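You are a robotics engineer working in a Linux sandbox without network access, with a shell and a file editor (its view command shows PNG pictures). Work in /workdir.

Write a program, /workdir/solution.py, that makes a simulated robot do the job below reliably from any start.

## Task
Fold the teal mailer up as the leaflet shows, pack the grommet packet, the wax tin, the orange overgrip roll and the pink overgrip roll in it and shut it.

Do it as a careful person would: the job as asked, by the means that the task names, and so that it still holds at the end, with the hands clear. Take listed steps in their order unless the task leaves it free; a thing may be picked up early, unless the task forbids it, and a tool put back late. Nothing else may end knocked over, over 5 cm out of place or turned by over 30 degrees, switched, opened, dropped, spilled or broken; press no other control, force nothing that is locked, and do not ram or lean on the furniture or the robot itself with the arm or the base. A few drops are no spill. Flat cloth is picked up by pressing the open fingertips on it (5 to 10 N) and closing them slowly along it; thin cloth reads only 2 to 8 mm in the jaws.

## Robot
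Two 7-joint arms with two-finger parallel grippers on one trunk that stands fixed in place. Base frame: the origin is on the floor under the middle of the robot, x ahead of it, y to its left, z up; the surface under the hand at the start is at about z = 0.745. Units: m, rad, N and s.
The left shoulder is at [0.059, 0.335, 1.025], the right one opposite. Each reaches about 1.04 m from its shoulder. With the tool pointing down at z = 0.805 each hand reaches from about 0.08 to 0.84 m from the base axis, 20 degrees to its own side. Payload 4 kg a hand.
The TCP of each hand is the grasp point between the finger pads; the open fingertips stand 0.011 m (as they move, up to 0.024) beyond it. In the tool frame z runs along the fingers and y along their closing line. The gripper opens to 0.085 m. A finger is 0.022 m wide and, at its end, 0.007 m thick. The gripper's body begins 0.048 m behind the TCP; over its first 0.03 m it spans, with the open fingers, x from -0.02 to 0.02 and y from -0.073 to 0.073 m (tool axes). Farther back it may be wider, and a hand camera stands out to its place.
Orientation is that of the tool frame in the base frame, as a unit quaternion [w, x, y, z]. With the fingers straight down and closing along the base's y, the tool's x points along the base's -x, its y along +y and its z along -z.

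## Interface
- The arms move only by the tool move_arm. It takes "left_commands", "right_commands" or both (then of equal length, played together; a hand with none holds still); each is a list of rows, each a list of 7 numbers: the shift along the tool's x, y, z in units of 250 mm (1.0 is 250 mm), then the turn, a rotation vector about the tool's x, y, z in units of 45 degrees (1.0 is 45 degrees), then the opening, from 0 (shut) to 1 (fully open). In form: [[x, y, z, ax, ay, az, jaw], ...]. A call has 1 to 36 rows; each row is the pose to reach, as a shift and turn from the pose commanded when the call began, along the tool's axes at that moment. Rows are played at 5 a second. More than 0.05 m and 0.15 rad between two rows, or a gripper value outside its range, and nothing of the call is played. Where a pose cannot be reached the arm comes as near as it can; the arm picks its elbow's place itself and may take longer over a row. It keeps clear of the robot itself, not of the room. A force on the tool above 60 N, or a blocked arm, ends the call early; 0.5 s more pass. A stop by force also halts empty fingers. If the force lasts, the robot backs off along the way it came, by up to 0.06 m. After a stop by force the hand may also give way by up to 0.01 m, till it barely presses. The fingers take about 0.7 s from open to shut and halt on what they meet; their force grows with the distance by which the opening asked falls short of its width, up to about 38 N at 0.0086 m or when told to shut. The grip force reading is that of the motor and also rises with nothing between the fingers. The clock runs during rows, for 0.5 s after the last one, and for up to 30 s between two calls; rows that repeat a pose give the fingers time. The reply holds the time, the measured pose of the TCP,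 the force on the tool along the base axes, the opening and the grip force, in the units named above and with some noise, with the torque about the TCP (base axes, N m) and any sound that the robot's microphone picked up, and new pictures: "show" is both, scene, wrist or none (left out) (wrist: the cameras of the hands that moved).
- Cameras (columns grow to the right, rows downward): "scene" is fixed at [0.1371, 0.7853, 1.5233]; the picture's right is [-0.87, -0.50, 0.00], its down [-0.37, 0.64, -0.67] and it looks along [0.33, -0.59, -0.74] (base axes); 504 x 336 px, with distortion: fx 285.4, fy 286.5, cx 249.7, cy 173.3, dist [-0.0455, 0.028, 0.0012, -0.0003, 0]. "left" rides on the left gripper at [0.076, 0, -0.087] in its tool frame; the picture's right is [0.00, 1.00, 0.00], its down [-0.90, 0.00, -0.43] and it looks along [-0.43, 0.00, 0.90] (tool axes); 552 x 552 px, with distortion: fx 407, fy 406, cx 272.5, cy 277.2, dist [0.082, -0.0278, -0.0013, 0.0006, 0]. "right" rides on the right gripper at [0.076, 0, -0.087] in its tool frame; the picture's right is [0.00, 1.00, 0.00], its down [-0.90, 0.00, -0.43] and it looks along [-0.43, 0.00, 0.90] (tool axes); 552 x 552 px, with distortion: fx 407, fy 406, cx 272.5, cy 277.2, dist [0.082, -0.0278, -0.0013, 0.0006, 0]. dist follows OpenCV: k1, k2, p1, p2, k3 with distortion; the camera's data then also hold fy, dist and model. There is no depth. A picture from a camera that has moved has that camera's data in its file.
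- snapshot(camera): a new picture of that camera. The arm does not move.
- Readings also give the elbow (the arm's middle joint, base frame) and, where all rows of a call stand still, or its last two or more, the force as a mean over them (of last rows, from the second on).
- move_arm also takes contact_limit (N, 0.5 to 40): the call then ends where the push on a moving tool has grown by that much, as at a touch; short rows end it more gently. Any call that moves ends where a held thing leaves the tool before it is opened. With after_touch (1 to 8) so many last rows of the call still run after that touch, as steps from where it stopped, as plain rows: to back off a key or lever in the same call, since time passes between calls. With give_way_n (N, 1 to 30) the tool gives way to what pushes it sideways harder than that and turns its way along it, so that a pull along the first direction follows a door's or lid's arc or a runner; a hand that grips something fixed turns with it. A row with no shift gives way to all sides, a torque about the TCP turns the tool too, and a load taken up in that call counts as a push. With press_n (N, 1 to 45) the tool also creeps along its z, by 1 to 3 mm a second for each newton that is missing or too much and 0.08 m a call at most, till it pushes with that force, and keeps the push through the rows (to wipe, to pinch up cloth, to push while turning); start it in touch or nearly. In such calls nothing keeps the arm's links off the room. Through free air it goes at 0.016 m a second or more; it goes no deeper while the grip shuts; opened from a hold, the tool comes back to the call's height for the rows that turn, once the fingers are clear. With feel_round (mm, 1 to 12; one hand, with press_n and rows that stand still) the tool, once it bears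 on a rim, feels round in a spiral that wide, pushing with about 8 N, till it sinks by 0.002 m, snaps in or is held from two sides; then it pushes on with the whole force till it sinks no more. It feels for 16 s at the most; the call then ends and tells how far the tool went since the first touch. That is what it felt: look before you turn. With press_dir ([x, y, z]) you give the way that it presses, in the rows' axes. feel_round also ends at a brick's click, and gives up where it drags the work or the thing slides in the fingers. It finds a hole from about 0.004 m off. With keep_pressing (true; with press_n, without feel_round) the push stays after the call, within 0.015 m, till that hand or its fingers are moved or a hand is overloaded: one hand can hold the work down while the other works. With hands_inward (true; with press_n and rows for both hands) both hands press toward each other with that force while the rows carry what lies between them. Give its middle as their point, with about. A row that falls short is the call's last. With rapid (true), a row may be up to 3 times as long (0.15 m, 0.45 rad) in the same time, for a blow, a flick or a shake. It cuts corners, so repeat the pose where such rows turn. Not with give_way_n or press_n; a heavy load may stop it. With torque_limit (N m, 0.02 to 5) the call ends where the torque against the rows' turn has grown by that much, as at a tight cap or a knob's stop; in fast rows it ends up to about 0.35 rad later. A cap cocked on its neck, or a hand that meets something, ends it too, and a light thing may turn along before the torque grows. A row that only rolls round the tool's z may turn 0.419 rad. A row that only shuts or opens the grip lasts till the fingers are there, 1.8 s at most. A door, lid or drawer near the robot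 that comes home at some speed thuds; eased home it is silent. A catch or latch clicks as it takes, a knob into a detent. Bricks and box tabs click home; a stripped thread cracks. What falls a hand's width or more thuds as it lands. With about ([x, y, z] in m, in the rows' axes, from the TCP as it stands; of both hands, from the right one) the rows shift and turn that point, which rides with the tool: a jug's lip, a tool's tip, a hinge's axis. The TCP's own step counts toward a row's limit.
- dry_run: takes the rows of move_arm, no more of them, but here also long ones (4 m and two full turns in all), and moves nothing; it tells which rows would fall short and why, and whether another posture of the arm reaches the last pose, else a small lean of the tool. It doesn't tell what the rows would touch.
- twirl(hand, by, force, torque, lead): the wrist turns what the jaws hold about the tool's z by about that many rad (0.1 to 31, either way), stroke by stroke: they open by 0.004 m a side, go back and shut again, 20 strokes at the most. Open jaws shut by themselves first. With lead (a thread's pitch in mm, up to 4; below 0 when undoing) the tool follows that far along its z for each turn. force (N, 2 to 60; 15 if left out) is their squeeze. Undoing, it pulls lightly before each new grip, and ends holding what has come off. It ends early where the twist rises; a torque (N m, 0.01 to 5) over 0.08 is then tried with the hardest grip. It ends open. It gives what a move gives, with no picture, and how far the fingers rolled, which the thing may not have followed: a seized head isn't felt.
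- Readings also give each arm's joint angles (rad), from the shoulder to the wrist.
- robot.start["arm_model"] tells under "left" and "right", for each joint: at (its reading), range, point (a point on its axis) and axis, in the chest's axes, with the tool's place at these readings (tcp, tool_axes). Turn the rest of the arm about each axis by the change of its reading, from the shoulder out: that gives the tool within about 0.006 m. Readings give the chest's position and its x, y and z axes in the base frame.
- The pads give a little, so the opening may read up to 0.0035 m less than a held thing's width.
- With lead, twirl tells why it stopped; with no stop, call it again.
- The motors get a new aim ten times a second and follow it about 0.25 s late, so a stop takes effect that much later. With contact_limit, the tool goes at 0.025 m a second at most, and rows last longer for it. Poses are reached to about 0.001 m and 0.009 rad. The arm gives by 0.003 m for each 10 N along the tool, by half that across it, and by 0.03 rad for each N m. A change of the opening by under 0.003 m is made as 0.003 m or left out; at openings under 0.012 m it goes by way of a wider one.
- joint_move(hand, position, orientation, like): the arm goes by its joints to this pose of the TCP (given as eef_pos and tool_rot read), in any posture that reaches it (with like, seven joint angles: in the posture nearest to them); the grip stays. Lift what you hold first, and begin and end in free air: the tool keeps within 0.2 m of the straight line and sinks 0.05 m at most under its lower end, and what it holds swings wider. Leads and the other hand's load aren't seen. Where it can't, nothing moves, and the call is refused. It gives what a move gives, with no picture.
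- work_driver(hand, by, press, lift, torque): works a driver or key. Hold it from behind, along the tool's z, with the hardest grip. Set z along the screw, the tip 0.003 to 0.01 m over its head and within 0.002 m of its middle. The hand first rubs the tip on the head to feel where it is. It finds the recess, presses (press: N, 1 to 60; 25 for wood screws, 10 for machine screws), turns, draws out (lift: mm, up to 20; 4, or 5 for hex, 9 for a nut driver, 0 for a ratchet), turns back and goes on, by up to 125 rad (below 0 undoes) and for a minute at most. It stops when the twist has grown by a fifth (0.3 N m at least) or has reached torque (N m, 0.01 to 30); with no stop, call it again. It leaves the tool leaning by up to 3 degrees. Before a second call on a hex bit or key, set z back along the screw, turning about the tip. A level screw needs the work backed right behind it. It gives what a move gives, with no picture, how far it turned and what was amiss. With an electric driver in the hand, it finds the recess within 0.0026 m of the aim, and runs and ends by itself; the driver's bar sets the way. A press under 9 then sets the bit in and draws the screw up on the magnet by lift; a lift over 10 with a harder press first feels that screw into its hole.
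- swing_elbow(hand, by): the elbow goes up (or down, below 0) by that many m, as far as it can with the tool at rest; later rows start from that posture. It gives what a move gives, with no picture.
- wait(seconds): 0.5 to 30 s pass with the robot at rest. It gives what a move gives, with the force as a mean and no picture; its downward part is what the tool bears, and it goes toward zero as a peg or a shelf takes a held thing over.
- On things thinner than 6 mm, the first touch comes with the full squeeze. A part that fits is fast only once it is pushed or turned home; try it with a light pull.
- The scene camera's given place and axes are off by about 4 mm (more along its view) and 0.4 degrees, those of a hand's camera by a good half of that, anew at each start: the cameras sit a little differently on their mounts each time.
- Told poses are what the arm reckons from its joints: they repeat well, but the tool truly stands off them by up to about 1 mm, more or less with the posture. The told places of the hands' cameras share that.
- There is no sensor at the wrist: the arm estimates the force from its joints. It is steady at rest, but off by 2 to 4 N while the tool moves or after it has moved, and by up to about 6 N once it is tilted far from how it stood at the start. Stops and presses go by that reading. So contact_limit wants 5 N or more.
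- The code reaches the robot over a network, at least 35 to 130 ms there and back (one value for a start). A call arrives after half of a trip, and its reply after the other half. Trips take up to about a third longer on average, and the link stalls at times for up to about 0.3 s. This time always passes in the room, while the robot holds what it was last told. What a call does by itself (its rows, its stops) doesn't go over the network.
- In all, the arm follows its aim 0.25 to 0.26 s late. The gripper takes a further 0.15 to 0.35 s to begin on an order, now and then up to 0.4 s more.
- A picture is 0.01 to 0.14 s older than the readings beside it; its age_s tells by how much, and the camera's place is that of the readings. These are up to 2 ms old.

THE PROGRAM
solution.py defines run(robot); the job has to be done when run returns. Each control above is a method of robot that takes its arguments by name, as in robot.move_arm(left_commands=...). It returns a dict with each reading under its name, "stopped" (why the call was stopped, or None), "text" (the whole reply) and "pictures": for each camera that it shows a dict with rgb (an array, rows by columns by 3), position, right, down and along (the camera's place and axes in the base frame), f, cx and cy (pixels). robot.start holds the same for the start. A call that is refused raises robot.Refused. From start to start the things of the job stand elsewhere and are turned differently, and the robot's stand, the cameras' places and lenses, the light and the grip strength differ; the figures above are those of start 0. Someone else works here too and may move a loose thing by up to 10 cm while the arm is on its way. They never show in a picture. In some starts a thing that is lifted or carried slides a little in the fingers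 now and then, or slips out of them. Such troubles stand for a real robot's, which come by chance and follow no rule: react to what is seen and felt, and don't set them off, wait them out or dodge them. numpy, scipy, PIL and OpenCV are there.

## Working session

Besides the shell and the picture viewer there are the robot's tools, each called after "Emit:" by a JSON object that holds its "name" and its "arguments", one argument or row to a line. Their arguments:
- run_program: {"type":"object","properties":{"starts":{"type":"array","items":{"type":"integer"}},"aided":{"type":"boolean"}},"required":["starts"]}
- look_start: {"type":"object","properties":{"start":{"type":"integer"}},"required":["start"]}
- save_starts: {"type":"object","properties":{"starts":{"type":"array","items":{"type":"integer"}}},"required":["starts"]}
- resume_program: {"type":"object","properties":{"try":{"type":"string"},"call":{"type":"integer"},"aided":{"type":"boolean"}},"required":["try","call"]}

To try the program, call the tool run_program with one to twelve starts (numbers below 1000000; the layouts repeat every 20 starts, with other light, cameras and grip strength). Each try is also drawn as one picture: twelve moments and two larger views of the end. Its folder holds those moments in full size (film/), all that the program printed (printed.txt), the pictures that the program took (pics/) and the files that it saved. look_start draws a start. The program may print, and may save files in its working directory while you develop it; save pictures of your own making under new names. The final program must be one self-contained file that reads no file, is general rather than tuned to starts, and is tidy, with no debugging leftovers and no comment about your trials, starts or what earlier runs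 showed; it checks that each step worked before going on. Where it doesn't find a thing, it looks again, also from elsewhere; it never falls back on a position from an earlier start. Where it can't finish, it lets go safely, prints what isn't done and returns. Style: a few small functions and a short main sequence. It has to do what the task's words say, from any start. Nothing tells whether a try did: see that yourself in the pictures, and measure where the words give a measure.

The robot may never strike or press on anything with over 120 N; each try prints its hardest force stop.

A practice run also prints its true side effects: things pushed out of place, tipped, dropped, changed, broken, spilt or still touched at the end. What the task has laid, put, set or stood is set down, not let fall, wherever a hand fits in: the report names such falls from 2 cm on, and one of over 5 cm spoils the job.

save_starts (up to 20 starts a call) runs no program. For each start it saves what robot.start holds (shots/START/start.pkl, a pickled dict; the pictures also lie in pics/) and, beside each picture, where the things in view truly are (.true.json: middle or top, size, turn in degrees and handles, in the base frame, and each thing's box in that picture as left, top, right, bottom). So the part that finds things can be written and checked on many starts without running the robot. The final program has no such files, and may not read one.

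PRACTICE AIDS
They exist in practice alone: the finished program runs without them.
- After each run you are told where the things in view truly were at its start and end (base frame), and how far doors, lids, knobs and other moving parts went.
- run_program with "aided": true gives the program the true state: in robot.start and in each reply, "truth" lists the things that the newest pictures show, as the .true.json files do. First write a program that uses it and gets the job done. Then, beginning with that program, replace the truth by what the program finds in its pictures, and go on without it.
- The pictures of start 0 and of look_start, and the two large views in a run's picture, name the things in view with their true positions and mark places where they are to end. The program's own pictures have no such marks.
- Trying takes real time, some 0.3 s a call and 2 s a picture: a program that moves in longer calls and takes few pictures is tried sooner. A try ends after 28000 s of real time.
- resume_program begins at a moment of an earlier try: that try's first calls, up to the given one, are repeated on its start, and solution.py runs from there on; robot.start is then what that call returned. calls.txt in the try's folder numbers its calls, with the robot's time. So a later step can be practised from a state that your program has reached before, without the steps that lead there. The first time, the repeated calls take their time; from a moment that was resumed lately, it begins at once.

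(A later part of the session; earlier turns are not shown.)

```bash
cd /workdir && cat src/3_vision.py src/4_rig.py
```

```text
# ---------------------------------------------------------------- seeing the mailer

MOUNTS = {f"{camera} camera {k}": spread for camera in SIDE.values() for k, spread in enumerate((2, 2, 3, .25, .25, .25))}
FLAT = dict.fromkeys(HINGES + list(MOUNTS), 0.0) | {"x": 410.0, "y": 220.0, "yaw": -90.0}
PLACE = {"x": 40, "y": 40, "yaw": 15}
PANEL_ENDS = np.cumsum([len(panel.outline) for panel in mailer_panels(FLAT)])


def edge_weights():
    """The matrix that turns the panels' corners into points all along their edges."""
    corners = mailer_shape(FLAT)[0]
    return np.vstack([np.linspace(a, b, int(np.linalg.norm((a - b) @ corners) / 5) + 3)[1:-1]
                      for panel in np.split(np.eye(len(corners)), PANEL_ENDS[:-1])
                      for a, b in zip(panel, np.roll(panel, 1, axis=0))])


EDGES = edge_weights()


def disc(radius):
    return cv2.getStructuringElement(cv2.MORPH_ELLIPSE, (2 * radius + 1,) * 2)


def despeckled(mask, radius):
    return cv2.morphologyEx(np.uint8(mask), cv2.MORPH_OPEN, disc(radius)) > 0


def widened(mask, radius):
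    return cv2.dilate(np.uint8(mask), disc(radius)) > 0


def edge_distance(mask):
    """Each pixel's distance from the mask's edge, negative inside. Narrow slits don't count."""
    mask = cv2.morphologyEx(np.uint8(mask), cv2.MORPH_CLOSE, disc(3))
    outside, inside = (cv2.distanceTransform(m, cv2.DIST_L2, 5) for m in (1 - mask, mask))
    return cv2.GaussianBlur(np.clip(np.where(mask, 0.5 - inside, outside - 0.5), -300, 300), (0, 0), 0.8)


def sample(image, pixels):
    return map_coordinates(image, pixels[:, ::-1].T, order=1)


def table_grey(rgb):
    """How a camera renders the grey of the table, which fills much of this picture."""
    pixels = rgb[::4, ::4].reshape(-1, 3)
    grey = pixels[(pixels.min(1) > 60) & (pixels.max(1) < 1.45 * pixels.min(1))]
    return np.float32(np.median(grey, axis=0) if len(grey) > 200 else 160)


class Picture:
    """A picture freed of distortion and cast, with its teal part and the part that no black gripper hides."""

    def __init__(self, camera, data, grey):
        self.camera = camera
        self.place = 1000 * np.array(data["position"]) - TABLE * Z
        self.axes = np.array([data["right"], data["down"], data["along"]])
        self.lens = np.array([[data["f"], 0, data["cx"]], [0, data["fy"], data["cy"]], [0, 0, 1]])
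        plain = cv2.undistort(np.float32(data["rgb"]), self.lens, np.array(data["dist"]))
        self.rgb = cv2.GaussianBlur(plain, (0, 0), 0.8) / grey
        red, green, blue = np.moveaxis(self.rgb, 2, 0)
        tint = (green + blue) / 2 - red
        self.teal = widened(despeckled(tint > 0.4 * red + 0.05, 1), 2) & (tint > cv2.dilate(tint, disc(2)) / 2)
        dark = despeckled((self.rgb.max(2) < 0.36) & ~self.teal, 2)
        dark[[0, -1]] = dark[:, [0, -1]] = True
        self.clear = ~widened(dark, 7)
        self.distance = edge_distance(self.teal)

    def mounted(self, state):
        """The camera's true place and axes."""
        error = [state.get(f"{self.camera} camera {k}", 0.0) for k in range(6)]
        return self.place + error[:3] @ self.axes, Rotation.from_rotvec(np.radians(error[3:])).as_matrix() @ self.axes

    def pixels(self, state, points):
        place, axes = self.mounted(state)
        seen = (points - place) @ (self.lens @ axes).T
        return seen[:, :2] / np.maximum(seen[:, 2:], 20)

    def points(self, state, pixels, height):
        """Where the pixels' rays meet the level plane of that height."""
        place, axes = self.mounted(state)
        rays = np.column_stack([pixels, np.ones(len(pixels))]) @ np.linalg.inv(self.lens @ axes).T
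        return place + rays * (height - place[2]) / np.minimum(rays[:, 2:], -1e-3)

    def facing(self, shape):
        """The corners of the faces that are turned to the camera; the cut edges are not teal."""
        corners, normals = shape
        return corners + 1.5 * normals * np.sign(np.sum((self.place - corners) * normals, axis=1, keepdims=True))

    def covered(self, state, shape):
        """The part of the picture that the mailer covers."""
        mask = np.zeros(self.teal.shape, np.uint8)
        for face in np.split(np.int32(np.round(16 * self.pixels(state, self.facing(shape)))), PANEL_ENDS[:-1]):
            cv2.fillPoly(mask, [face], 1, shift=4)
        return mask > 0

    def outline(self, state, shape):
        """The edge points that are seen on the mailer's outline."""
        pixels = self.pixels(state, EDGES @ self.facing(shape))
        outside = sample(edge_distance(self.covered(state, shape)), pixels) > -1.1
        return EDGES[outside & (sample(np.float32(self.clear), pixels) > 0.99)]


def outlines(state, pictures):
    shape = mailer_shape(state)
    return {picture: picture.outline(state, shape) for picture in pictures}


def misses(state, chosen):
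    """By how many pixels each chosen point of the outline misses the edge of the teal."""
    shape = mailer_shape(state)
    return np.concatenate([sample(picture.distance, picture.pixels(state, edges @ picture.facing(shape)))
                           for picture, edges in chosen.items()])


def agreement(state, pictures):
    """The part of the mailer's outline that is found in the pictures."""
    miss = misses(state, outlines(state, pictures))
    return np.sum(np.abs(miss) < 2) / max(len(miss), 50)


def cover(state, pictures):
    """How much more teal than else the mailer would cover in the pictures."""
    shape = mailer_shape(state)
    return sum(2 * p.teal[seen].sum() - seen.sum() for p in pictures for seen in [p.covered(state, shape) & p.clear])


def fit(state, pictures, spreads):
    """The nearby state that fits the pictures best. spreads names what may change, and by about how much."""
    def changed(change):
        return state | {name: state[name] + spreads[name] * c for name, c in zip(spreads, change)}
    change, each = np.zeros(len(spreads)), np.eye(len(spreads))
    for tolerance in (20, 14, 10, 7, 5, 3.5, 2.5, 2, 1.5, 1.5):
        chosen = outlines(changed(change), pictures)
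        miss = misses(changed(change), chosen)
        slopes = np.array([(misses(changed(change + 0.01 * one), chosen) - miss) / 0.01 for one in each])
        weighted = slopes / (1 + (miss / tolerance) ** 2) ** 2 / (3 * tolerance) ** 2
        change -= np.linalg.solve(weighted @ slopes.T + each, weighted @ miss + change)
    return changed(change)


def search(state, pictures, hinges=()):
    """The state that covers the teal best, of places all round this one and of all angles of the hinges named."""
    for shift, turn in ((50, 15), (20, 6)):
        state = max((state | {"x": state["x"] + shift * i, "y": state["y"] + shift * j, "yaw": state["yaw"] + turn * k}
                     for i, j, k in product(range(-3, 4), range(-3, 4), range(-2, 3))), key=lambda s: cover(s, pictures))
        for hinge in hinges:
            angles = sorted(range(0, 101, 10), key=lambda angle: abs(angle - state[hinge]))
            state = max((state | {hinge: float(angle)} for angle in angles), key=lambda s: cover(s, pictures))
    return state


# ---------------------------------------------------------------- seeing the things

Thing = namedtuple("Thing", "name width height colour has lacks", defaults=[()])
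GRID = np.mgrid[-44:45, -44:45]


def circle(radius):
    return np.clip(radius + 0.5 - np.hypot(*GRID), 0, 1)


def band(start, end):
    return (np.abs(GRID[0]) <= 20) & (GRID[1] >= start) & (GRID[1] <= end)


# A thing is known by the colour of its top and by the shapes that the top has and lacks.
PACKET = Thing("grommet packet", 40, 22, "plain", [band(-30, 14), band(15, 30)])
TIN = Thing("wax tin", 49, 21, "wine", [circle(20.7), circle(24.3)], [circle(8)])
ROLLS = [Thing(colour + " overgrip roll", 44, 26, colour, [circle(22), circle(8)]) for colour in ("orange", "pink")]
THINGS = {thing.name: thing for thing in (PACKET, TIN, *ROLLS)}


def colours(rgb):
    """Masks of the colours that the things and their board have, wide enough for glare and overexposure."""
    red, green, blue = np.moveaxis(rgb + 0.02, 2, 0)
    reddish, yellowish = (red - green) / (red + green), (green - blue) / (green + blue)
    return {"plain": (np.abs(reddish) < 0.1) & (np.abs(yellowish) < 0.1), "wine": (reddish > -0.06) & (np.abs(yellowish - 0.04) < 0.11),
            "orange": (reddish > 0.08) & (yellowish > 0.15), "pink": (reddish > 0.04) & (yellowish < -0.02),
            "wood": (reddish > 0.02) & (yellowish > 0.07)}


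def grain(image):
    """The edges of an image as complex numbers: the phase is twice their direction, the size grows with their contrast."""
    image = cv2.GaussianBlur(np.float32(image), (0, 0), 0.8)
    return np.sum(np.atleast_3d(np.gradient(image, axis=0) + 1j * np.gradient(image, axis=1)) ** 2, axis=2)


def weighed(image, weights):
    return cv2.filter2D(np.float32(image), -1, np.float32(weights))


def likeness(thing, edges, yaw):
    """For each place of a plan view, how well its edges follow the thing's shapes with that turn."""
    def found(shape):
        wanted = grain(cv2.warpAffine(np.float32(shape), cv2.getRotationMatrix2D((44, 44), float(yaw), 1), shape.shape))
        return np.clip((weighed(edges.real, wanted.real) + weighed(edges.imag, wanted.imag)) / np.abs(wanted).sum(), 0, 1)
    return np.prod([found(shape) for shape in thing.has] + [1 - found(shape) ** 2 for shape in thing.lacks], axis=0) ** 0.5


def locate(thing, picture, state, near=None):
    """The middle of the thing's underside and its turn, in the room; None if the picture does not show it."""
    middle, half = picture.points(state, [[276, 190]], 0)[0], int(0.7 * picture.place[2])
    x, y = np.mgrid[-half:half, -half:half] + middle[:2, None, None]
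    plan = np.column_stack([x.ravel(), y.ravel(), np.full(x.size, thing.height + 6)])
    pixels = np.float32(picture.pixels(state, plan)).reshape(*x.shape, 2)
    rgb = cv2.remap(picture.rgb, pixels, None, cv2.INTER_LINEAR)
    masks, edges, yaw = colours(rgb), grain(np.log(rgb + 0.1)), 0
    edges /= np.abs(edges) + 0.03 ** 2
    coloured = np.clip(weighed(masks[thing.colour], circle(19) / circle(19).sum()) / 0.6, 0, 1)
    for turns in (range(0, 360, 10), range(-6, 7, 2)) if thing is PACKET else ():
        yaw = max((yaw + turn for turn in turns), key=lambda yaw: np.max(coloured * likeness(thing, edges, yaw)))
    score = coloured * likeness(thing, edges, yaw)
    if near is not None:
        score[np.hypot(x - near[0], y - near[1]) < 12] *= 1.25
    best = np.unravel_index(score.argmax(), score.shape)
    if score[best] < 0.66:
        return None
    around = np.abs(np.hypot(x - x[best], y - y[best]) - 40) < 5
    base = 9 if masks["wood"][around].mean() > 0.35 else 0
    return Pose(picture.points(state, [pixels[best]], thing.height + base)[0] - thing.height * Z, about(Z, yaw))


# ---------------------------------------------------------------- the arms

POSTURE = [-0.2, 0.5, -0.7, 1.45, 0.3, 1.4, 2.5]


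class Rig:
    """Moves the hands in the mailer's frame and keeps what is known of the mailer and the cameras."""

    def __init__(self, robot):
        self.robot, self.reply = robot, robot.start
        self.state = dict(FLAT)
        self.aims = {hand: self.reading(hand) for hand in SIDE}
        self.greys = {camera: table_grey(data["rgb"]) for camera, data in robot.start["pictures"].items()}
        self.expected, self.holds, self.seated, self.packed, self.attempts = {}, {}, set(), set(), Counter()
        self.sounds, self.warned, self.gripping = "", False, False

    def to_room(self, pose):
        frame = about(Z, self.state["yaw"])
        return Pose(frame.apply(pose.tip) + [self.state["x"], self.state["y"], 0], frame * pose.turn, pose.gap)

    def to_mailer(self, pose):
        frame = about(Z, -self.state["yaw"])
        return Pose(frame.apply(pose.tip - [self.state["x"], self.state["y"], 0]), frame * pose.turn, pose.gap)

    def reading(self, hand):
        """The hand's measured pose in the room."""
        gap = np.clip(1000 * self.reply[SIDE[hand] + "_grip_width"], 0, 85)
        turn = Rotation.from_quat(np.roll(self.reply[SIDE[hand] + "_tool_rot"], -1))
        tcp = 1000 * np.array(self.reply[SIDE[hand] + "_eef_pos"]) - TABLE * Z
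        return Pose(tcp, turn, gap).backed(-finger_reach(gap))

    def measured(self, hand):
        return self.to_mailer(self.reading(hand))

    def aimed(self, hand):
        return self.to_mailer(self.aims[hand])

    def push_up(self, hand):
        return self.reply[SIDE[hand] + "_ft_force"][2]

    def give(self, hand):
        """How far the arm has yielded to what the hand presses on."""
        return np.linalg.norm(self.reading(hand).tip - self.aims[hand].tip)

    def go(self, hand, *poses, **options):
        self.together({hand: poses}, **options)

    def together(self, paths, step=30, turn=7, **options):
        """Leads the hands through their poses in step with each other, in rows of at most that shift and turn."""
        paths = {hand: [self.aims[hand]] + [self.to_room(pose) for pose in path] for hand, path in paths.items()}
        rows = {hand: [] for hand in paths}
        for legs in zip(*(zip(path, path[1:]) for path in paths.values())):
            size = max(max(np.linalg.norm(b.tip - a.tip) / step, np.degrees((a.turn.inv() * b.turn).magnitude()) / turn,
                           np.linalg.norm(b.backed(finger_reach(b.gap)).tip - a.backed(finger_reach(a.gap)).tip) / 45)
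                       for a, b in legs)
            count = max(1, int(np.ceil(size - 1e-6)))
            for hand, (a, b) in zip(paths, legs):
                rows[hand] += [a.toward(b, k / count) for k in range(1, count + 1)]
        for first in range(0, len(next(iter(rows.values()))), 36):
            self.play({hand: poses[first:first + 36] for hand, poses in rows.items()}, **options)
            if self.reply["stopped"]:
                break

    def play(self, rows, **options):
        """One call of move_arm. A stop is a setback, but for a touch that was asked for and for card that was not gripped."""
        def row(start, pose):
            shift = pose.backed(finger_reach(pose.gap)).tip - start.backed(finger_reach(start.gap)).tip
            return [*(start.turn.inv().apply(shift) / 250).tolist(),
                    *((start.turn.inv() * pose.turn).as_rotvec() / (np.pi / 4)).tolist(), float(np.clip(pose.gap / 85, 0, 1))]
        commands = {SIDE[hand] + "_commands": [row(self.aims[hand], pose) for pose in poses] for hand, poses in rows.items()}
        self.reply = self.robot.move_arm(**commands, **options)
        self.sounds += str(self.reply.get("heard") or "")
        rows = {hand: rows.get(hand, [self.aims[hand]] * len(next(iter(rows.values())))) for hand in SIDE}
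        stop = "a pose was out of reach" if "out of reach" in self.reply["text"] else self.reply["stopped"]
        self.aims = {hand: self.reading(hand) if stop else rows[hand][-1] for hand in SIDE}
        if stop and "left the tool" in stop and not self.gripping:
            row = int(re.search(r"\d+|$", stop)[0] or 36)
            self.together({hand: map(self.to_mailer, poses[min(row, len(poses)) - 1:]) for hand, poses in rows.items()}, step=6)
        elif stop and "as much as was asked" not in stop:
            raise Setback(stop)

    def reset(self, hand, pose, like=None):
        """Goes to the pose by the joints, which also makes the commanded pose known exactly."""
        pose = self.to_room(pose).opened(self.aims[hand].gap)
        self.reply = self.robot.joint_move(
            hand=SIDE[hand], position=((pose.backed(finger_reach(pose.gap)).tip + TABLE * Z) / 1000).tolist(),
            orientation=np.roll(pose.turn.as_quat(), 1).tolist(), like=like or list(self.reply[SIDE[hand] + "_joint angles"]))
        self.aims[hand] = self.reading(hand) if self.reply["stopped"] else pose

    def picture(self, camera):
        return Picture(camera, self.robot.snapshot(camera=camera)["pictures"][camera], self.greys[camera])


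# ---------------------------------------------------------------- moves that many steps share

DOWN = tilt(0, 0)
HOME = {LEFT: viewing([0, 20, 50], 410, tilt(-26, -12, 0.6 * X - Y)), RIGHT: viewing([0, 20, 50], 410, tilt(26, -12))}


def travel(rig, paths):
    rig.together(paths, step=45, turn=8)


def pictures_from(rig, poses):
    """Brings the hands to rest at these poses and returns their cameras' pictures."""
    travel(rig, {hand: [pose] for hand, pose in poses.items()})
    for hand, pose in poses.items():
        rig.reset(hand, pose)
    return [rig.picture(SIDE[hand]) for hand in poses]


def unwind(rig):
    """Brings both arms to the posture from which the wrists can turn inward."""
    for hand in sorted(SIDE, key=lambda hand: -rig.reply[SIDE[hand] + "_joint angles"][6]):
        for x, z in ((0, 300), (-60, 360), (60, 330)):
            with suppress(rig.robot.Refused):
                rig.reset(hand, Pose([190 + 230 * hand, 30 + x, z], DOWN), POSTURE)
                break


def survey(rig):
    """Finds the flat blank and, from its outline in several views, how the cameras sit on their mounts."""
    views = [{hand: viewing([0, 70, 0], 450, tilt(30 * hand, -6, -hand * X)) for hand in SIDE},
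             {hand: viewing([0, 40, 0], 430, tilt(41 * hand, -7, -hand * X - 0.4 * Y)) for hand in SIDE}, HOME]
    unwind(rig)
    for _ in range(3):
        pictures = []
        for poses in views:
            pictures += pictures_from(rig, poses)
            if poses is views[0] or agreement(rig.state, pictures) < 0.3:
                rig.state = fit(search(rig.state, pictures), pictures, PLACE)
        rig.state = fit(rig.state, pictures, PLACE | MOUNTS)
        if min(agreement(rig.state, [picture]) for picture in pictures) > 0.75:
            return
    raise Setback("the flat mailer is not to be seen")


def best_fit(guesses, pictures, hinges):
    """Fits the guesses as they are; failing that, at other places, with other angles of these hinges, and of all."""
    best, score = None, -1
    for searched, enough in ((None, 0.8), ((), 0.8), (hinges, 0.7), (HINGES, 0)):
        spreads = PLACE | dict.fromkeys(HINGES, 1.5) | dict.fromkeys(searched or hinges, 10)
        for guess in guesses:
            state = fit(guess if searched is None else search(guess, pictures, searched), pictures, spreads)
            if agreement(state, pictures) > score + 0.03:
                best, score = state, agreement(state, pictures)
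        if score >= enough:
            return best


def look(rig):
    """Measures the mailer's place and angles from the home poses, starting from what the last step should have done."""
    hinges = [name for name in HINGES if name in rig.expected and "ear" not in name]
    guesses = [rig.state | rig.expected, rig.state]
    rig.state, rig.expected, rig.gripping = guesses[0], {}, False
    for _ in range(3):
        pictures = pictures_from(rig, HOME)
        best = best_fit(guesses, pictures, hinges)
        shift = np.hypot(best["x"] - rig.state["x"], best["y"] - rig.state["y"])
        rig.state, guesses = best, [best]
        if agreement(best, pictures) > 0.6 and shift < 60:
            return
    raise Setback("the mailer is not to be seen as it should be")


def check_place(rig):
    """A last look before touching the mailer, in case it has been moved. It never warns twice running."""
    pictures = [rig.picture(camera) for camera in ("scene", *SIDE.values())]
    found = search(rig.state, pictures)
    gain = (cover(found, pictures) - cover(rig.state, pictures)) / (1 + sum(picture.teal.sum() for picture in pictures))
    rig.warned = not rig.warned and gain > 0.05 and np.hypot(found["x"] - rig.state["x"], found["y"] - rig.state["y"]) > 15
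    if rig.warned:
        rig.expected = {name: found[name] for name in PLACE}
        raise Setback("the mailer seems to have been moved")


def hold(rig, hand, pose, force, way=None):
    """Holds the mailer down: the shut fingers are aimed as far into it as gives the force."""
    rig.go(hand, pose.moved(z=12), pose.moved(z=7), pose.moved(z=2))
    free, depth = rig.push_up(hand), 9
    way = unit(-0.25 * pose.turn.apply(Z) * [1, 1, 0] - Z if way is None else way)
    rig.holds[hand] = pose
    for _ in range(4):
        rig.go(hand, *[pose.moved(*depth * way)] * 2, step=3)
        felt = rig.push_up(hand) - free
        last, depth = depth, min(32, 2 + (depth - 2) * min(2.6, force / max(felt, 1)))
        if abs(felt - force) < 0.11 * force or depth == last:
            break
    if felt < force / 2:
        raise Setback("the holding hand met nothing")


def release(rig, hand):
    pose = rig.holds.pop(hand, rig.aimed(hand))
    rig.go(hand, pose, pose.moved(z=10), step=8)
    travel(rig, {hand: [pose.backed(50).moved(z=50)]})


def on_floor(side, x=33, y=-5, backward=0, elevation=62):
    """Where a hand holds the mailer's floor, leaning out to its own side."""
    return touching(np.array([side * x, y, 3]), Z, lean(side, backward, elevation))


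def above(pose):
    return [pose.backed(70).moved(z=70), pose.moved(z=35)]


def pinch(rig, paths):
    """Leads the open fingers along the paths and shuts them on the card."""
    rig.together(paths, step=15)
    rig.gripping = True
    rig.together({hand: [path[-1].opened(0)] * 2 for hand, path in paths.items()})
    if not all(0.6 < rig.measured(hand).gap < 14 for hand in paths):
        raise Setback("the fingers missed the card")


def back_off(rig):
    """Lets go of whatever is touched and draws both hands back."""
    for hand in SIDE:
        pose = rig.measured(hand)
        if pose.tip[2] < 260:
            pose = pose.opened(pose.gap if hand in rig.holds else min(85, pose.gap + 14))
            for goal in (pose, pose.backed(70), pose.backed(90).moved(z=60)):
                with suppress(Setback):
                    rig.go(hand, goal, goal, step=15)
    rig.holds = {}
```

```bash
cd /workdir && cat src/5_fold.py src/6_pack.py
```

```text
# ---------------------------------------------------------------- folding

def lift_flap(rig, hand, held, edge, outward, turn, radius, give):
    """Creases a flap that lies flat and gets a fingertip under it, while the other hand holds the mailer.

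    The fingertip is pressed against the flap's edge till the arm gives by so much, and lifts the edge by friction.
    Returns the function that gives the fingertip's poses on the flap's arc.
    """
    beside = Pose(np.array(edge) + 16.5 * outward, turn)
    travel(rig, {hand: above(beside), -hand: above(held)})
    check_place(rig)
    hold(rig, -hand, held, 27 + give)
    rig.go(hand, beside.moved(z=5))
    rig.go(hand, beside.moved(z=-3), step=2)
    pose, push = beside.moved(*-outward).moved(z=rig.measured(hand).tip[2] - 0.3), give + 4
    rig.go(hand, pose)
    for _ in range(4):
        pose = pose.moved(*-push * outward)
        rig.go(hand, pose, step=3)
        push = give - (rig.measured(hand).tip - pose.tip) @ outward
        if push < 0.8:
            break

    def arc(angle, farther=0, lower=0):
        spoke = swing(outward, Z, angle)[0] * (radius + farther)
        return Pose(pose.tip * [1, 1, 0] - radius * outward + spoke - lower * Z, turn)
    rig.go(hand, *map(arc, range(2, 47, 2)))
    rig.go(hand, arc(46, 10), arc(25, 18, 8), arc(13, 18, 9), step=8)
    return arc


def lift_wing(rig):
    """Stands the lid's left wing up, as a handle."""
    rig.expected = {"left wing": 37}
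    held = on_floor(RIGHT, 25, 200, -20, 58)
    arc = lift_flap(rig, LEFT, held, [-145.5, 210, 0], -X, tilt(0, 0, X), 48, 5.5)
    rig.go(LEFT, *(arc(angle, 4, 10) for angle in range(18, 79, 5)))
    rig.go(LEFT, arc(50, 14, 0), arc(50, 14, 0).moved(-20, 0, 60), step=15)
    release(rig, RIGHT)


def wing_handle(back, wing, out=23, gap=0, lid=0):
    """The left hand's grip on the left wing, from the side."""
    panel = wing_panel(lid_panel(lid, back), LEFT, wing)
    return Pose(panel.at(out, 50), aim(-panel.along, panel.across), gap)


def fold_back(rig):
    """Swings the lid forward by its wing, which creases the back wall."""
    rig.expected = {"back": 62, "lid": 0, "left wing": 5}
    start, held = rig.state["back"], on_floor(RIGHT, -20, -10, -25, 58)

    def swung(back, **options):
        return wing_handle(back, np.interp(back, [20, 45, 70, 90, 115, 140], [45, 42, 32, 22, 0, -22]), **options)
    wing = rig.state["left wing"] + 6
    waiting = wing_handle(start, wing, 80, 38)
    travel(rig, {LEFT: [waiting.moved(z=90), waiting], RIGHT: above(held)})
    check_place(rig)
    hold(rig, RIGHT, held, 36)
    pinch(rig, {LEFT: [wing_handle(start, wing, gap=38)]})
    rig.go(LEFT, *map(swung, np.linspace(start, 95, 20)))
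    release(rig, RIGHT)
    travel(rig, {RIGHT: [HOME[RIGHT].moved(80, -60, -60)]})
    rig.go(LEFT, *map(swung, [*range(100, 146, 5), *range(140, 69, -5)]))
    rig.go(LEFT, *[swung(70, gap=34)] * 3, swung(70, out=85, gap=34))


def drag(rig, place):
    """Slides the mailer to that place, by the left wall once it stands and by the wing before that."""
    rig.expected = dict(zip(PLACE, place))
    if locked(rig.state, LEFT):
        grip = Pose([-100, 0, 37], DOWN)
    else:
        grip = wing_handle(rig.state["back"], rig.state["left wing"], lid=rig.state["lid"])
    travel(rig, {LEFT: [grip.backed(70).moved(z=50).opened(36), grip.backed(60).opened(36)]})
    check_place(rig)
    pinch(rig, {LEFT: [grip.opened(36)]})
    start = rig.to_room(grip.moved(z=1.5))
    rig.state = rig.state | rig.expected
    start, end = rig.to_mailer(start), grip.moved(z=1.5)
    rig.together({LEFT: [start, end, grip], RIGHT: [rig.aimed(RIGHT), HOME[RIGHT], HOME[RIGHT]]}, step=15, turn=3)
    rig.go(LEFT, *[grip.opened(36)] * 3, grip.backed(65).opened(36))


def fold_front(rig):
    """Creases the front wall."""
    rig.expected = {"front": 71}

    def pushing(angle, clear=0):
        wall = end_wall(-1, angle)
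        return touching(wall.at(50, 30, -1.5 - clear), -wall.normal, tilt(min(20, (angle - 80) / 1.5), 0))
    arc = lift_flap(rig, RIGHT, on_floor(LEFT, -15, 20, 0, 55), [30, -128.5, 0], -Y, DOWN, 61.5, 11)
    rig.go(RIGHT, *(arc(angle, 5.5, 10) for angle in range(18, 79, 5)))
    rig.go(RIGHT, *map(pushing, [*range(85, 151, 5), *range(140, 79, -10)]), pushing(70, 5), pushing(65, 20))
    travel(rig, {RIGHT: [pushing(65, 20).moved(60, 0, 90)]})
    release(rig, LEFT)


def pushing_ear(side, end, wall, angle, clear=0):
    ear = ear_panel(end_wall(end, wall), side, angle)
    point = ear.at(np.interp(angle, [0, 90], [44, 48]), np.interp(angle, [0, 45, 100, 150], [33, 30, 20, 8]), -1.5 - clear)
    return touching(point, -ear.normal, lean(side, end * np.interp(angle, [0, 40, 150], [10, 5, -30]),
                                             np.interp(angle, [0, 150], [40, 52]), end * np.interp(angle, [0, 60], [-20, 0])))


def fold_ears(rig, side):
    """Creases the two ears of one side inward."""
    rig.expected = {f"{SIDE[side]} back ear": 80, f"{SIDE[side]} front ear": 80, "back": rig.state["back"] - 2,
                    "front": rig.state["front"] - 2}
    held = on_floor(-side)
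    for end, wall in ((1, "back"), (-1, "front")):
        pushing = partial(pushing_ear, side, end, rig.state[wall])
        first = pushing(0, 12)
        approach = [Pose([side * 195, 0.8 * first.tip[1], 100], first.turn), first.moved(side * 40, end * 8, 15)]
        if -side not in rig.holds:
            travel(rig, {side: approach, -side: above(held)})
            check_place(rig)
            hold(rig, -side, held, 34)
        else:
            travel(rig, {side: approach})
        rig.go(side, first, *map(pushing, np.linspace(0, 157, 25)))
        rig.go(side, *map(pushing, range(140, 69, -10)), pushing(62, 10), pushing(62, 10).moved(side * 20, 0, 60))
    travel(rig, {side: [HOME[side]]})
    release(rig, -side)


def stand_side(rig, side):
    """Creases one side's outer wall, so that it stands half up."""
    names = [f"{SIDE[side]} {part}" for part in ("outer", "top", "inner")]
    rig.expected = dict(zip(names, (43, 1, 17)))
    turn, held = tilt(0, 0, -side * X), on_floor(-side)

    def lifting(outer, inner):
        wall = side_wall(side, outer, 0.4 * min(inner, 30), inner - 0.4 * min(inner, 30))[2]
        return Pose(wall.at(61.5, 0, -1.5) + [side * 8, 0, -10], turn)

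    def pushing(angle, clear=0):
        wall = side_wall(side, angle, 0, 0)[0]
        return touching(wall.at(np.interp(angle, [30, 60], [57, 52]), 0, -1.5 - clear), -wall.normal,
                        lean(side, 0, np.interp(angle, [30, 92], [25, 39])))
    edge_height = side_wall(side, *(rig.state[name] for name in names))[2].at(61.5)[2]
    if edge_height < 15:
        lift_flap(rig, side, held, [side * 234.5, 0, 0], side * X, turn, 65, 6.5)
    else:
        travel(rig, {side: above(Pose([side * 262, 0, 0], turn)), -side: above(held)})
        check_place(rig)
        hold(rig, -side, held, 34)
    if edge_height < 60:
        rig.go(side, *(lifting(*bend) for bend in ((2, 13), (10, 22), (18, 28), (34, 36), (48, 42), (57, 45))), step=6)
        rig.go(side, lifting(44, 36), lifting(28, 20), Pose([side * 245, 0, 75], turn), step=12)
    travel(rig, {side: [pushing(30).moved(side * 100, 0, 40), pushing(30).moved(side * 50, 0, 14)]})
    rig.go(side, *map(pushing, np.linspace(30, 93, 14)), step=10)
    rig.go(side, *map(pushing, np.linspace(93, 40, 7)), pushing(33, 8), step=12)
    travel(rig, {side: [pushing(33, 8).moved(side * 75, 0, 35), pushing(33, 8).moved(side * 85, 0, 130)]})
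    release(rig, -side)


def pressing_ears(side, back, front, ears, angle, lower):
    """Open fingers on the tips of one side's ears, which tip the end walls from where they rest up to that angle.

    They also lead the ears inward, clear of the side wall that stands half up beneath them. They are aimed so much
    lower that neither ear can slip, and a little nearer, since the arm gives way upward and outward.
    """
    tips = np.array([ear_panel(end_wall(end, max(angle, rest)), side, np.interp(angle, [62, 80], [ears, 89])).at(52, 50)
                     for end, rest in ((1, back), (-1, front))])
    middle = [*tips.mean(0)[:2], tips[:, 2].max()] - lower * Z - 0.18 * max(lower, 0) * Y
    return Pose(middle, tilt(side * 7, 0, -side * X), min(85, tips[0, 1] - tips[1, 1] - 13))


def ends_upright(rig, hand):
    """Whether the pictures show each end wall upright rather than leaning out."""
    pictures, upright = [rig.picture("scene"), rig.picture(SIDE[hand])], rig.state | {"back": 90, "front": 90}
    return all(cover(upright, pictures) > cover(upright | {end: 60}, pictures) for end in ("back", "front"))


def rolling(side, outer, top, inner, spot, elevation=None, gap=None, clear=0, lower=0):
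    """Open fingers astride a side: the upper one on the inner wall, that far from its crease, the lower on the outer."""
    first, _, wall = side_wall(side, outer, top, inner)
    point = wall.at(spot, 0, -1.5)
    if elevation is None:
        span = point - first.at(30, 0, -1.5)
        elevation, gap = np.degrees(np.arctan2(-side * span[0], span[2])), np.linalg.norm(span) - 1
    back, up = swing(side * X, Z, elevation)
    point = point - wall.normal * (clear + max(0, 6.5 * up @ wall.normal, (12.5 * up + 6 * back) @ wall.normal))
    return Pose(point - up * gap / 2 - lower * Z, aim(-back, -Y), gap)


def raise_side(rig, side):
    """Pushes the outer wall upright. For the first side, the other hand brings the end walls up by their ears
    meanwhile. It presses lightly, or they would lean in under the side's top."""
    def raising(*keys):
        return [rolling(side, *key[:3], 14, *key[3:]) for key in between(*keys)[1:]]
    start, middle, end = (43, 3, 16, 28, 20), (68, 4, 20, 29, 31), (89, 8, 24, 32, 46)
    first = rolling(side, min(rig.state[SIDE[side] + " outer"], 43), 3, 16, 14, 28, 20, clear=12)
    approach = [first.moved(side * 65, 0, 70), first.moved(side * 40, 0, 22)]
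    if locked(rig.state, -side):
        travel(rig, {side: approach, -side: above(on_floor(-side))})
        check_place(rig)
        hold(rig, -side, on_floor(-side), 32)
        rig.go(side, first, *raising(start, start, middle), step=6, turn=3)
    else:
        rests = rig.state["back"], rig.state["front"]
        pressing = partial(pressing_ears, -side, *rests, 80 - 5 * min(rig.attempts[side], 3))
        travel(rig, {side: approach, -side: [pressing(0, -70), pressing(0, -30)]})
        check_place(rig)
        rig.together({side: [first] * 2, -side: [pressing(0, -3), pressing(0, 11)]}, step=10)
        rig.together({side: raising(start, start, middle),
                      -side: [pressing(angle, 11) for angle in np.linspace(min(rests), 84, 9)[1:]]}, step=5, turn=3)
        rig.holds[-side] = pressing(84, 0)
    rig.go(side, *raising(middle, end), step=5, turn=3)
    rig.attempts[side] += 1
    if not locked(rig.state, -side) and not ends_upright(rig, -side):
        raise Setback("the fingers missed an ear")


def crease_top(rig, side):
    """Bends the narrow top inward. A side that has been rolled before needs no pressure, but the lower finger's support."""
    fresh = rig.state[SIDE[side] + " top"] + rig.state[SIDE[side] + " inner"] < 80

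    def creasing(*keys):
        return [rolling(side, *key[:3], 14, 32, 46 if fresh else 41, lower=key[3] * fresh) for key in between(*keys)[1:]]
    rig.go(side, *creasing((89, 8, 24, 0), (91, 20, 35, 1), (91, 50, 42, 4)), step=4, turn=3)
    rig.go(side, *creasing((91, 50, 42, 4), (91, 80, 42, 8), (91, 100, 22, 14)), step=4, turn=3)
    if fresh and not 4 < rig.give(side) < 19:
        raise Setback("the side's top does not bend")
    rig.go(side, *creasing((91, 100, 22, 14), (90, 90, 24, 2)), step=4, turn=3)


def gripping(side, x, gap=0, slant=0):
    """A grip from above on a side wall, with the middle of the pads that far out."""
    return Pose([side * x, 0, 31], tilt(side * slant, 0), gap).backed(-18)


def squeeze_side(rig, side):
    """Squeezes the inner wall against the outer one. Rocking the shut hand outward lifts the tabs over the floor."""
    rig.go(side, gripping(side, 88, 33), step=4, turn=3)
    closing = [gripping(side, 103 - gap / 2, gap, -6) for gap in (33, 28, 23, 18)]
    for slant in (6, 9, 12):
        rig.go(side, *closing, *(gripping(side, 99.8 + s / 3, 0, s) for s in (-6, -6, slant, 0)), turn=3)
        if rig.measured(side).gap < 12:
            return abs(rig.measured(side).tip[0])
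        closing = []
    raise Setback("the inner wall does not go down")


def seat_tabs(rig, side, x):
    """Rocks the shut hand inward, which drives the tabs into the slots, and takes a new grip till both have clicked."""
    for slant in (9, 12, 15) if side == LEFT else (9, 9, 9):
        rig.go(side, gripping(side, x), gripping(side, x, 0, -slant), turn=3)
        rig.go(side, *[gripping(side, x + 1, 9 + slant, -slant)] * 3, gripping(side, x + 4, 18), turn=3)
        if rig.sounds.count("click") >= 2:
            break
        rig.go(side, *[gripping(side, x)] * 3)


def press_ridge(rig, side, x):
    """Lets go widely, since a side that springs open clings to the fingers, and presses the tabs all the way in."""
    wide, ridge = gripping(side, x + 16, 70), Pose([side * x, 0, 66], DOWN)
    rig.go(side, *[wide] * 4, wide.moved(z=85), *[ridge.moved(z=30)] * 4)
    hold(rig, side, ridge, 28)
    release(rig, side)


def roll_side(rig, side):
    """Rolls one side's inner wall over the ears and down, and presses its tabs into the slots."""
    rig.expected = {"back": 90, "front": 90, "left wing": 0} | {
        f"{SIDE[side]} {part}": 90 for part in ("outer", "top", "inner", "back ear", "front ear")}
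    if not locked(rig.state, -side):
        rig.expected |= {f"{SIDE[-side]} {part}": angle for part, angle in (("outer", 36), ("back ear", 86), ("front ear", 86))}
    raise_side(rig, side)
    rig.sounds = ""
    crease_top(rig, side)
    rig.go(side, *(rolling(side, *key, 38) for key in between((90, 85, 28), (90, 80, 55), (90, 76, 72))), step=5, turn=3)
    x = squeeze_side(rig, side)
    seat_tabs(rig, side, x)
    press_ridge(rig, side, x)
    release(rig, -side)
    if rig.sounds.count("click") >= 2 or rig.attempts[side] > 1:
        rig.seated.add(side)

# ---------------------------------------------------------------- packing

SLOTS = dict(zip(THINGS, [(-32, -19), (32, 27), (32, -27), (-32, 38)]))
LOOKOUTS = [(400, -180), (400, 20), (560, -200), (300, -300), (560, 0), (280, 0), (480, -400)]
OVER_MAILER = viewing([0, -15, 20], 350, tilt(15, 0)).opened(60)
WATCHING = viewing([0, 20, 50], 430, tilt(-40, -12, X - 0.6 * Y))
RIGHT_SHOULDER = np.array([59, -335, 1025 - TABLE])


def sight(rig, thing, pose, near=None):
    """Where the right hand's camera sees the thing from that pose, or None."""
    picture, = pictures_from(rig, {RIGHT: pose})
    spot = locate(thing, picture, rig.state, near and rig.to_room(near).tip)
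    return spot and rig.to_mailer(spot)


def find(rig, thing):
    """Looks for the thing from above, at one part of the table after another."""
    targets = [rig.to_mailer(Pose([x, y, 20], about(Z, -90) * DOWN)) for x, y in LOOKOUTS]
    poses = [viewing(target.tip, 400, target.turn).opened(60) for target in targets]
    for pose in poses[:2] + [OVER_MAILER] + poses[2:]:
        if spot := sight(rig, thing, pose):
            return spot
    raise Setback(f"the {thing.name} is not to be seen")


def inside(spot):
    return np.all(np.abs(spot.tip[:2]) < [93, 65])


def in_tray(x, y, gap=0):
    """A grip on the mailer's floor, leaning so that the hand clears both the front wall and the lid."""
    return Pose([x, y, 13], tilt(0, -np.interp(y, [-43, -27, 38], [0, 3, 17])), gap)


def grips(rig, thing, spot):
    """The grips with which the right hand can take the thing where it stands, the handiest first."""
    gap, yaw = thing.width + 22, np.degrees(spot.turn.as_rotvec()[2])
    if inside(spot):
        fits = abs(spot.tip[0]) < 42 and (thing is not PACKET or abs(sin(yaw)) < 0.4)
        return [in_tray(*spot.tip[:2], gap - 10)] if fits else []
    turns = [(yaw + 165) % 180 - 165] if thing is PACKET else [-10, -55, -100, -145]
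    poses = [Pose(spot.tip + 10 * Z, about(Z, turn) * in_tray(*SLOTS[thing.name]).turn, gap) for turn in turns]
    return [pose for pose in poses if 265 < np.linalg.norm(rig.to_room(pose.backed(334)).tip - RIGHT_SHOULDER) < 725]


def holds_thing(rig, thing):
    return thing.width - 10 < rig.measured(RIGHT).gap < thing.width + 4


def pick_up(rig, thing, spot):
    """Takes the thing, after a close look has shown that it is still there. Each new attempt comes from another side."""
    attempt, rig.attempts[thing.name] = rig.attempts[thing.name], rig.attempts[thing.name] + 1
    for _ in range(4):
        if not (choice := grips(rig, thing, spot)):
            raise Setback(f"the {thing.name} is out of reach")
        grip = choice[attempt % len(choice)]
        last, spot = spot, sight(rig, thing, grip.backed(90), spot)
        if not spot:
            raise Setback(f"the {thing.name} is no longer where it was")
        if np.linalg.norm(spot.tip - last.tip) < 12:
            break
    choice = grips(rig, thing, spot) or [grip]
    grip = min(choice, key=lambda pose: (pose.turn.inv() * grip.turn).magnitude())
    rig.go(RIGHT, grip.backed(60), grip.backed(28))
    rig.go(RIGHT, grip, step=5, contact_limit=10)
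    if rig.measured(RIGHT).tip[2] > grip.tip[2] + 4:
        raise Setback(f"something is in the way at the {thing.name}")
    rig.gripping = True
    rig.go(RIGHT, *[grip.opened(thing.width - 12)] * 2)
    if not holds_thing(rig, thing):
        raise Setback(f"the fingers missed the {thing.name}")


def follow_mailer(rig):
    """Takes note of the mailer's place if it has been moved."""
    pictures = [rig.picture("left")]
    found = fit(search(rig.state, pictures), pictures, PLACE)
    if agreement(found, pictures) > max(0.6, agreement(rig.state, pictures) + 0.25):
        rig.state = found


def set_down(rig, thing, pose):
    """Lowers the thing till it stands, and lets go."""
    rig.go(RIGHT, pose.moved(z=-3), step=4, contact_limit=7)
    opened = rig.aimed(RIGHT).opened(thing.width + 7)
    rig.go(RIGHT, opened, opened)
    rig.go(RIGHT, opened.moved(z=30), Pose([*opened.tip[:2], 110], opened.turn, opened.gap), step=15)


def put_in(rig, thing):
    """Carries the thing to its slot, no higher than it must, and sets it down there."""
    held, slot = rig.aimed(RIGHT), in_tray(*SLOTS[thing.name], thing.width - 12)
    beside = Pose([175, slot.tip[1], 52], slot.turn, slot.gap)
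    try:
        if inside(held):
            rig.go(RIGHT, held.moved(z=33), step=10)
        else:
            before = [Pose([side, -135, 52], held.turn, held.gap) for side in (held.tip[0], 175)] if held.tip[0] < 140 else []
            rig.go(RIGHT, Pose([*held.tip[:2], 52], held.turn, held.gap), *before, beside, step=18)
            follow_mailer(rig)
            rig.go(RIGHT, beside, beside.moved(-30, 0, 38), slot.moved(z=77), step=18)
        rig.go(RIGHT, slot.moved(z=33), step=15)
    except Setback:
        if holds_thing(rig, thing):
            here = rig.aimed(RIGHT)
            set_down(rig, thing, Pose([*here.tip[:2], 10], here.turn, slot.gap))
        raise
    set_down(rig, thing, slot)


def pack(rig, name):
    """Puts one thing in its slot in the mailer and sees that it is there."""
    thing = THINGS[name]
    travel(rig, {LEFT: [WATCHING]})
    spot = find(rig, thing)
    for _ in range(3):
        if inside(spot) and not grips(rig, thing, spot):
            break
        pick_up(rig, thing, spot)
        put_in(rig, thing)
        spot = sight(rig, thing, OVER_MAILER, in_tray(*SLOTS[name]))
        if not spot or not inside(spot):
            raise Setback(f"the {name} is not in the mailer")
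        if np.linalg.norm(spot.tip[:2] - SLOTS[name]) < 10:
            break
    rig.packed.add(name)
```

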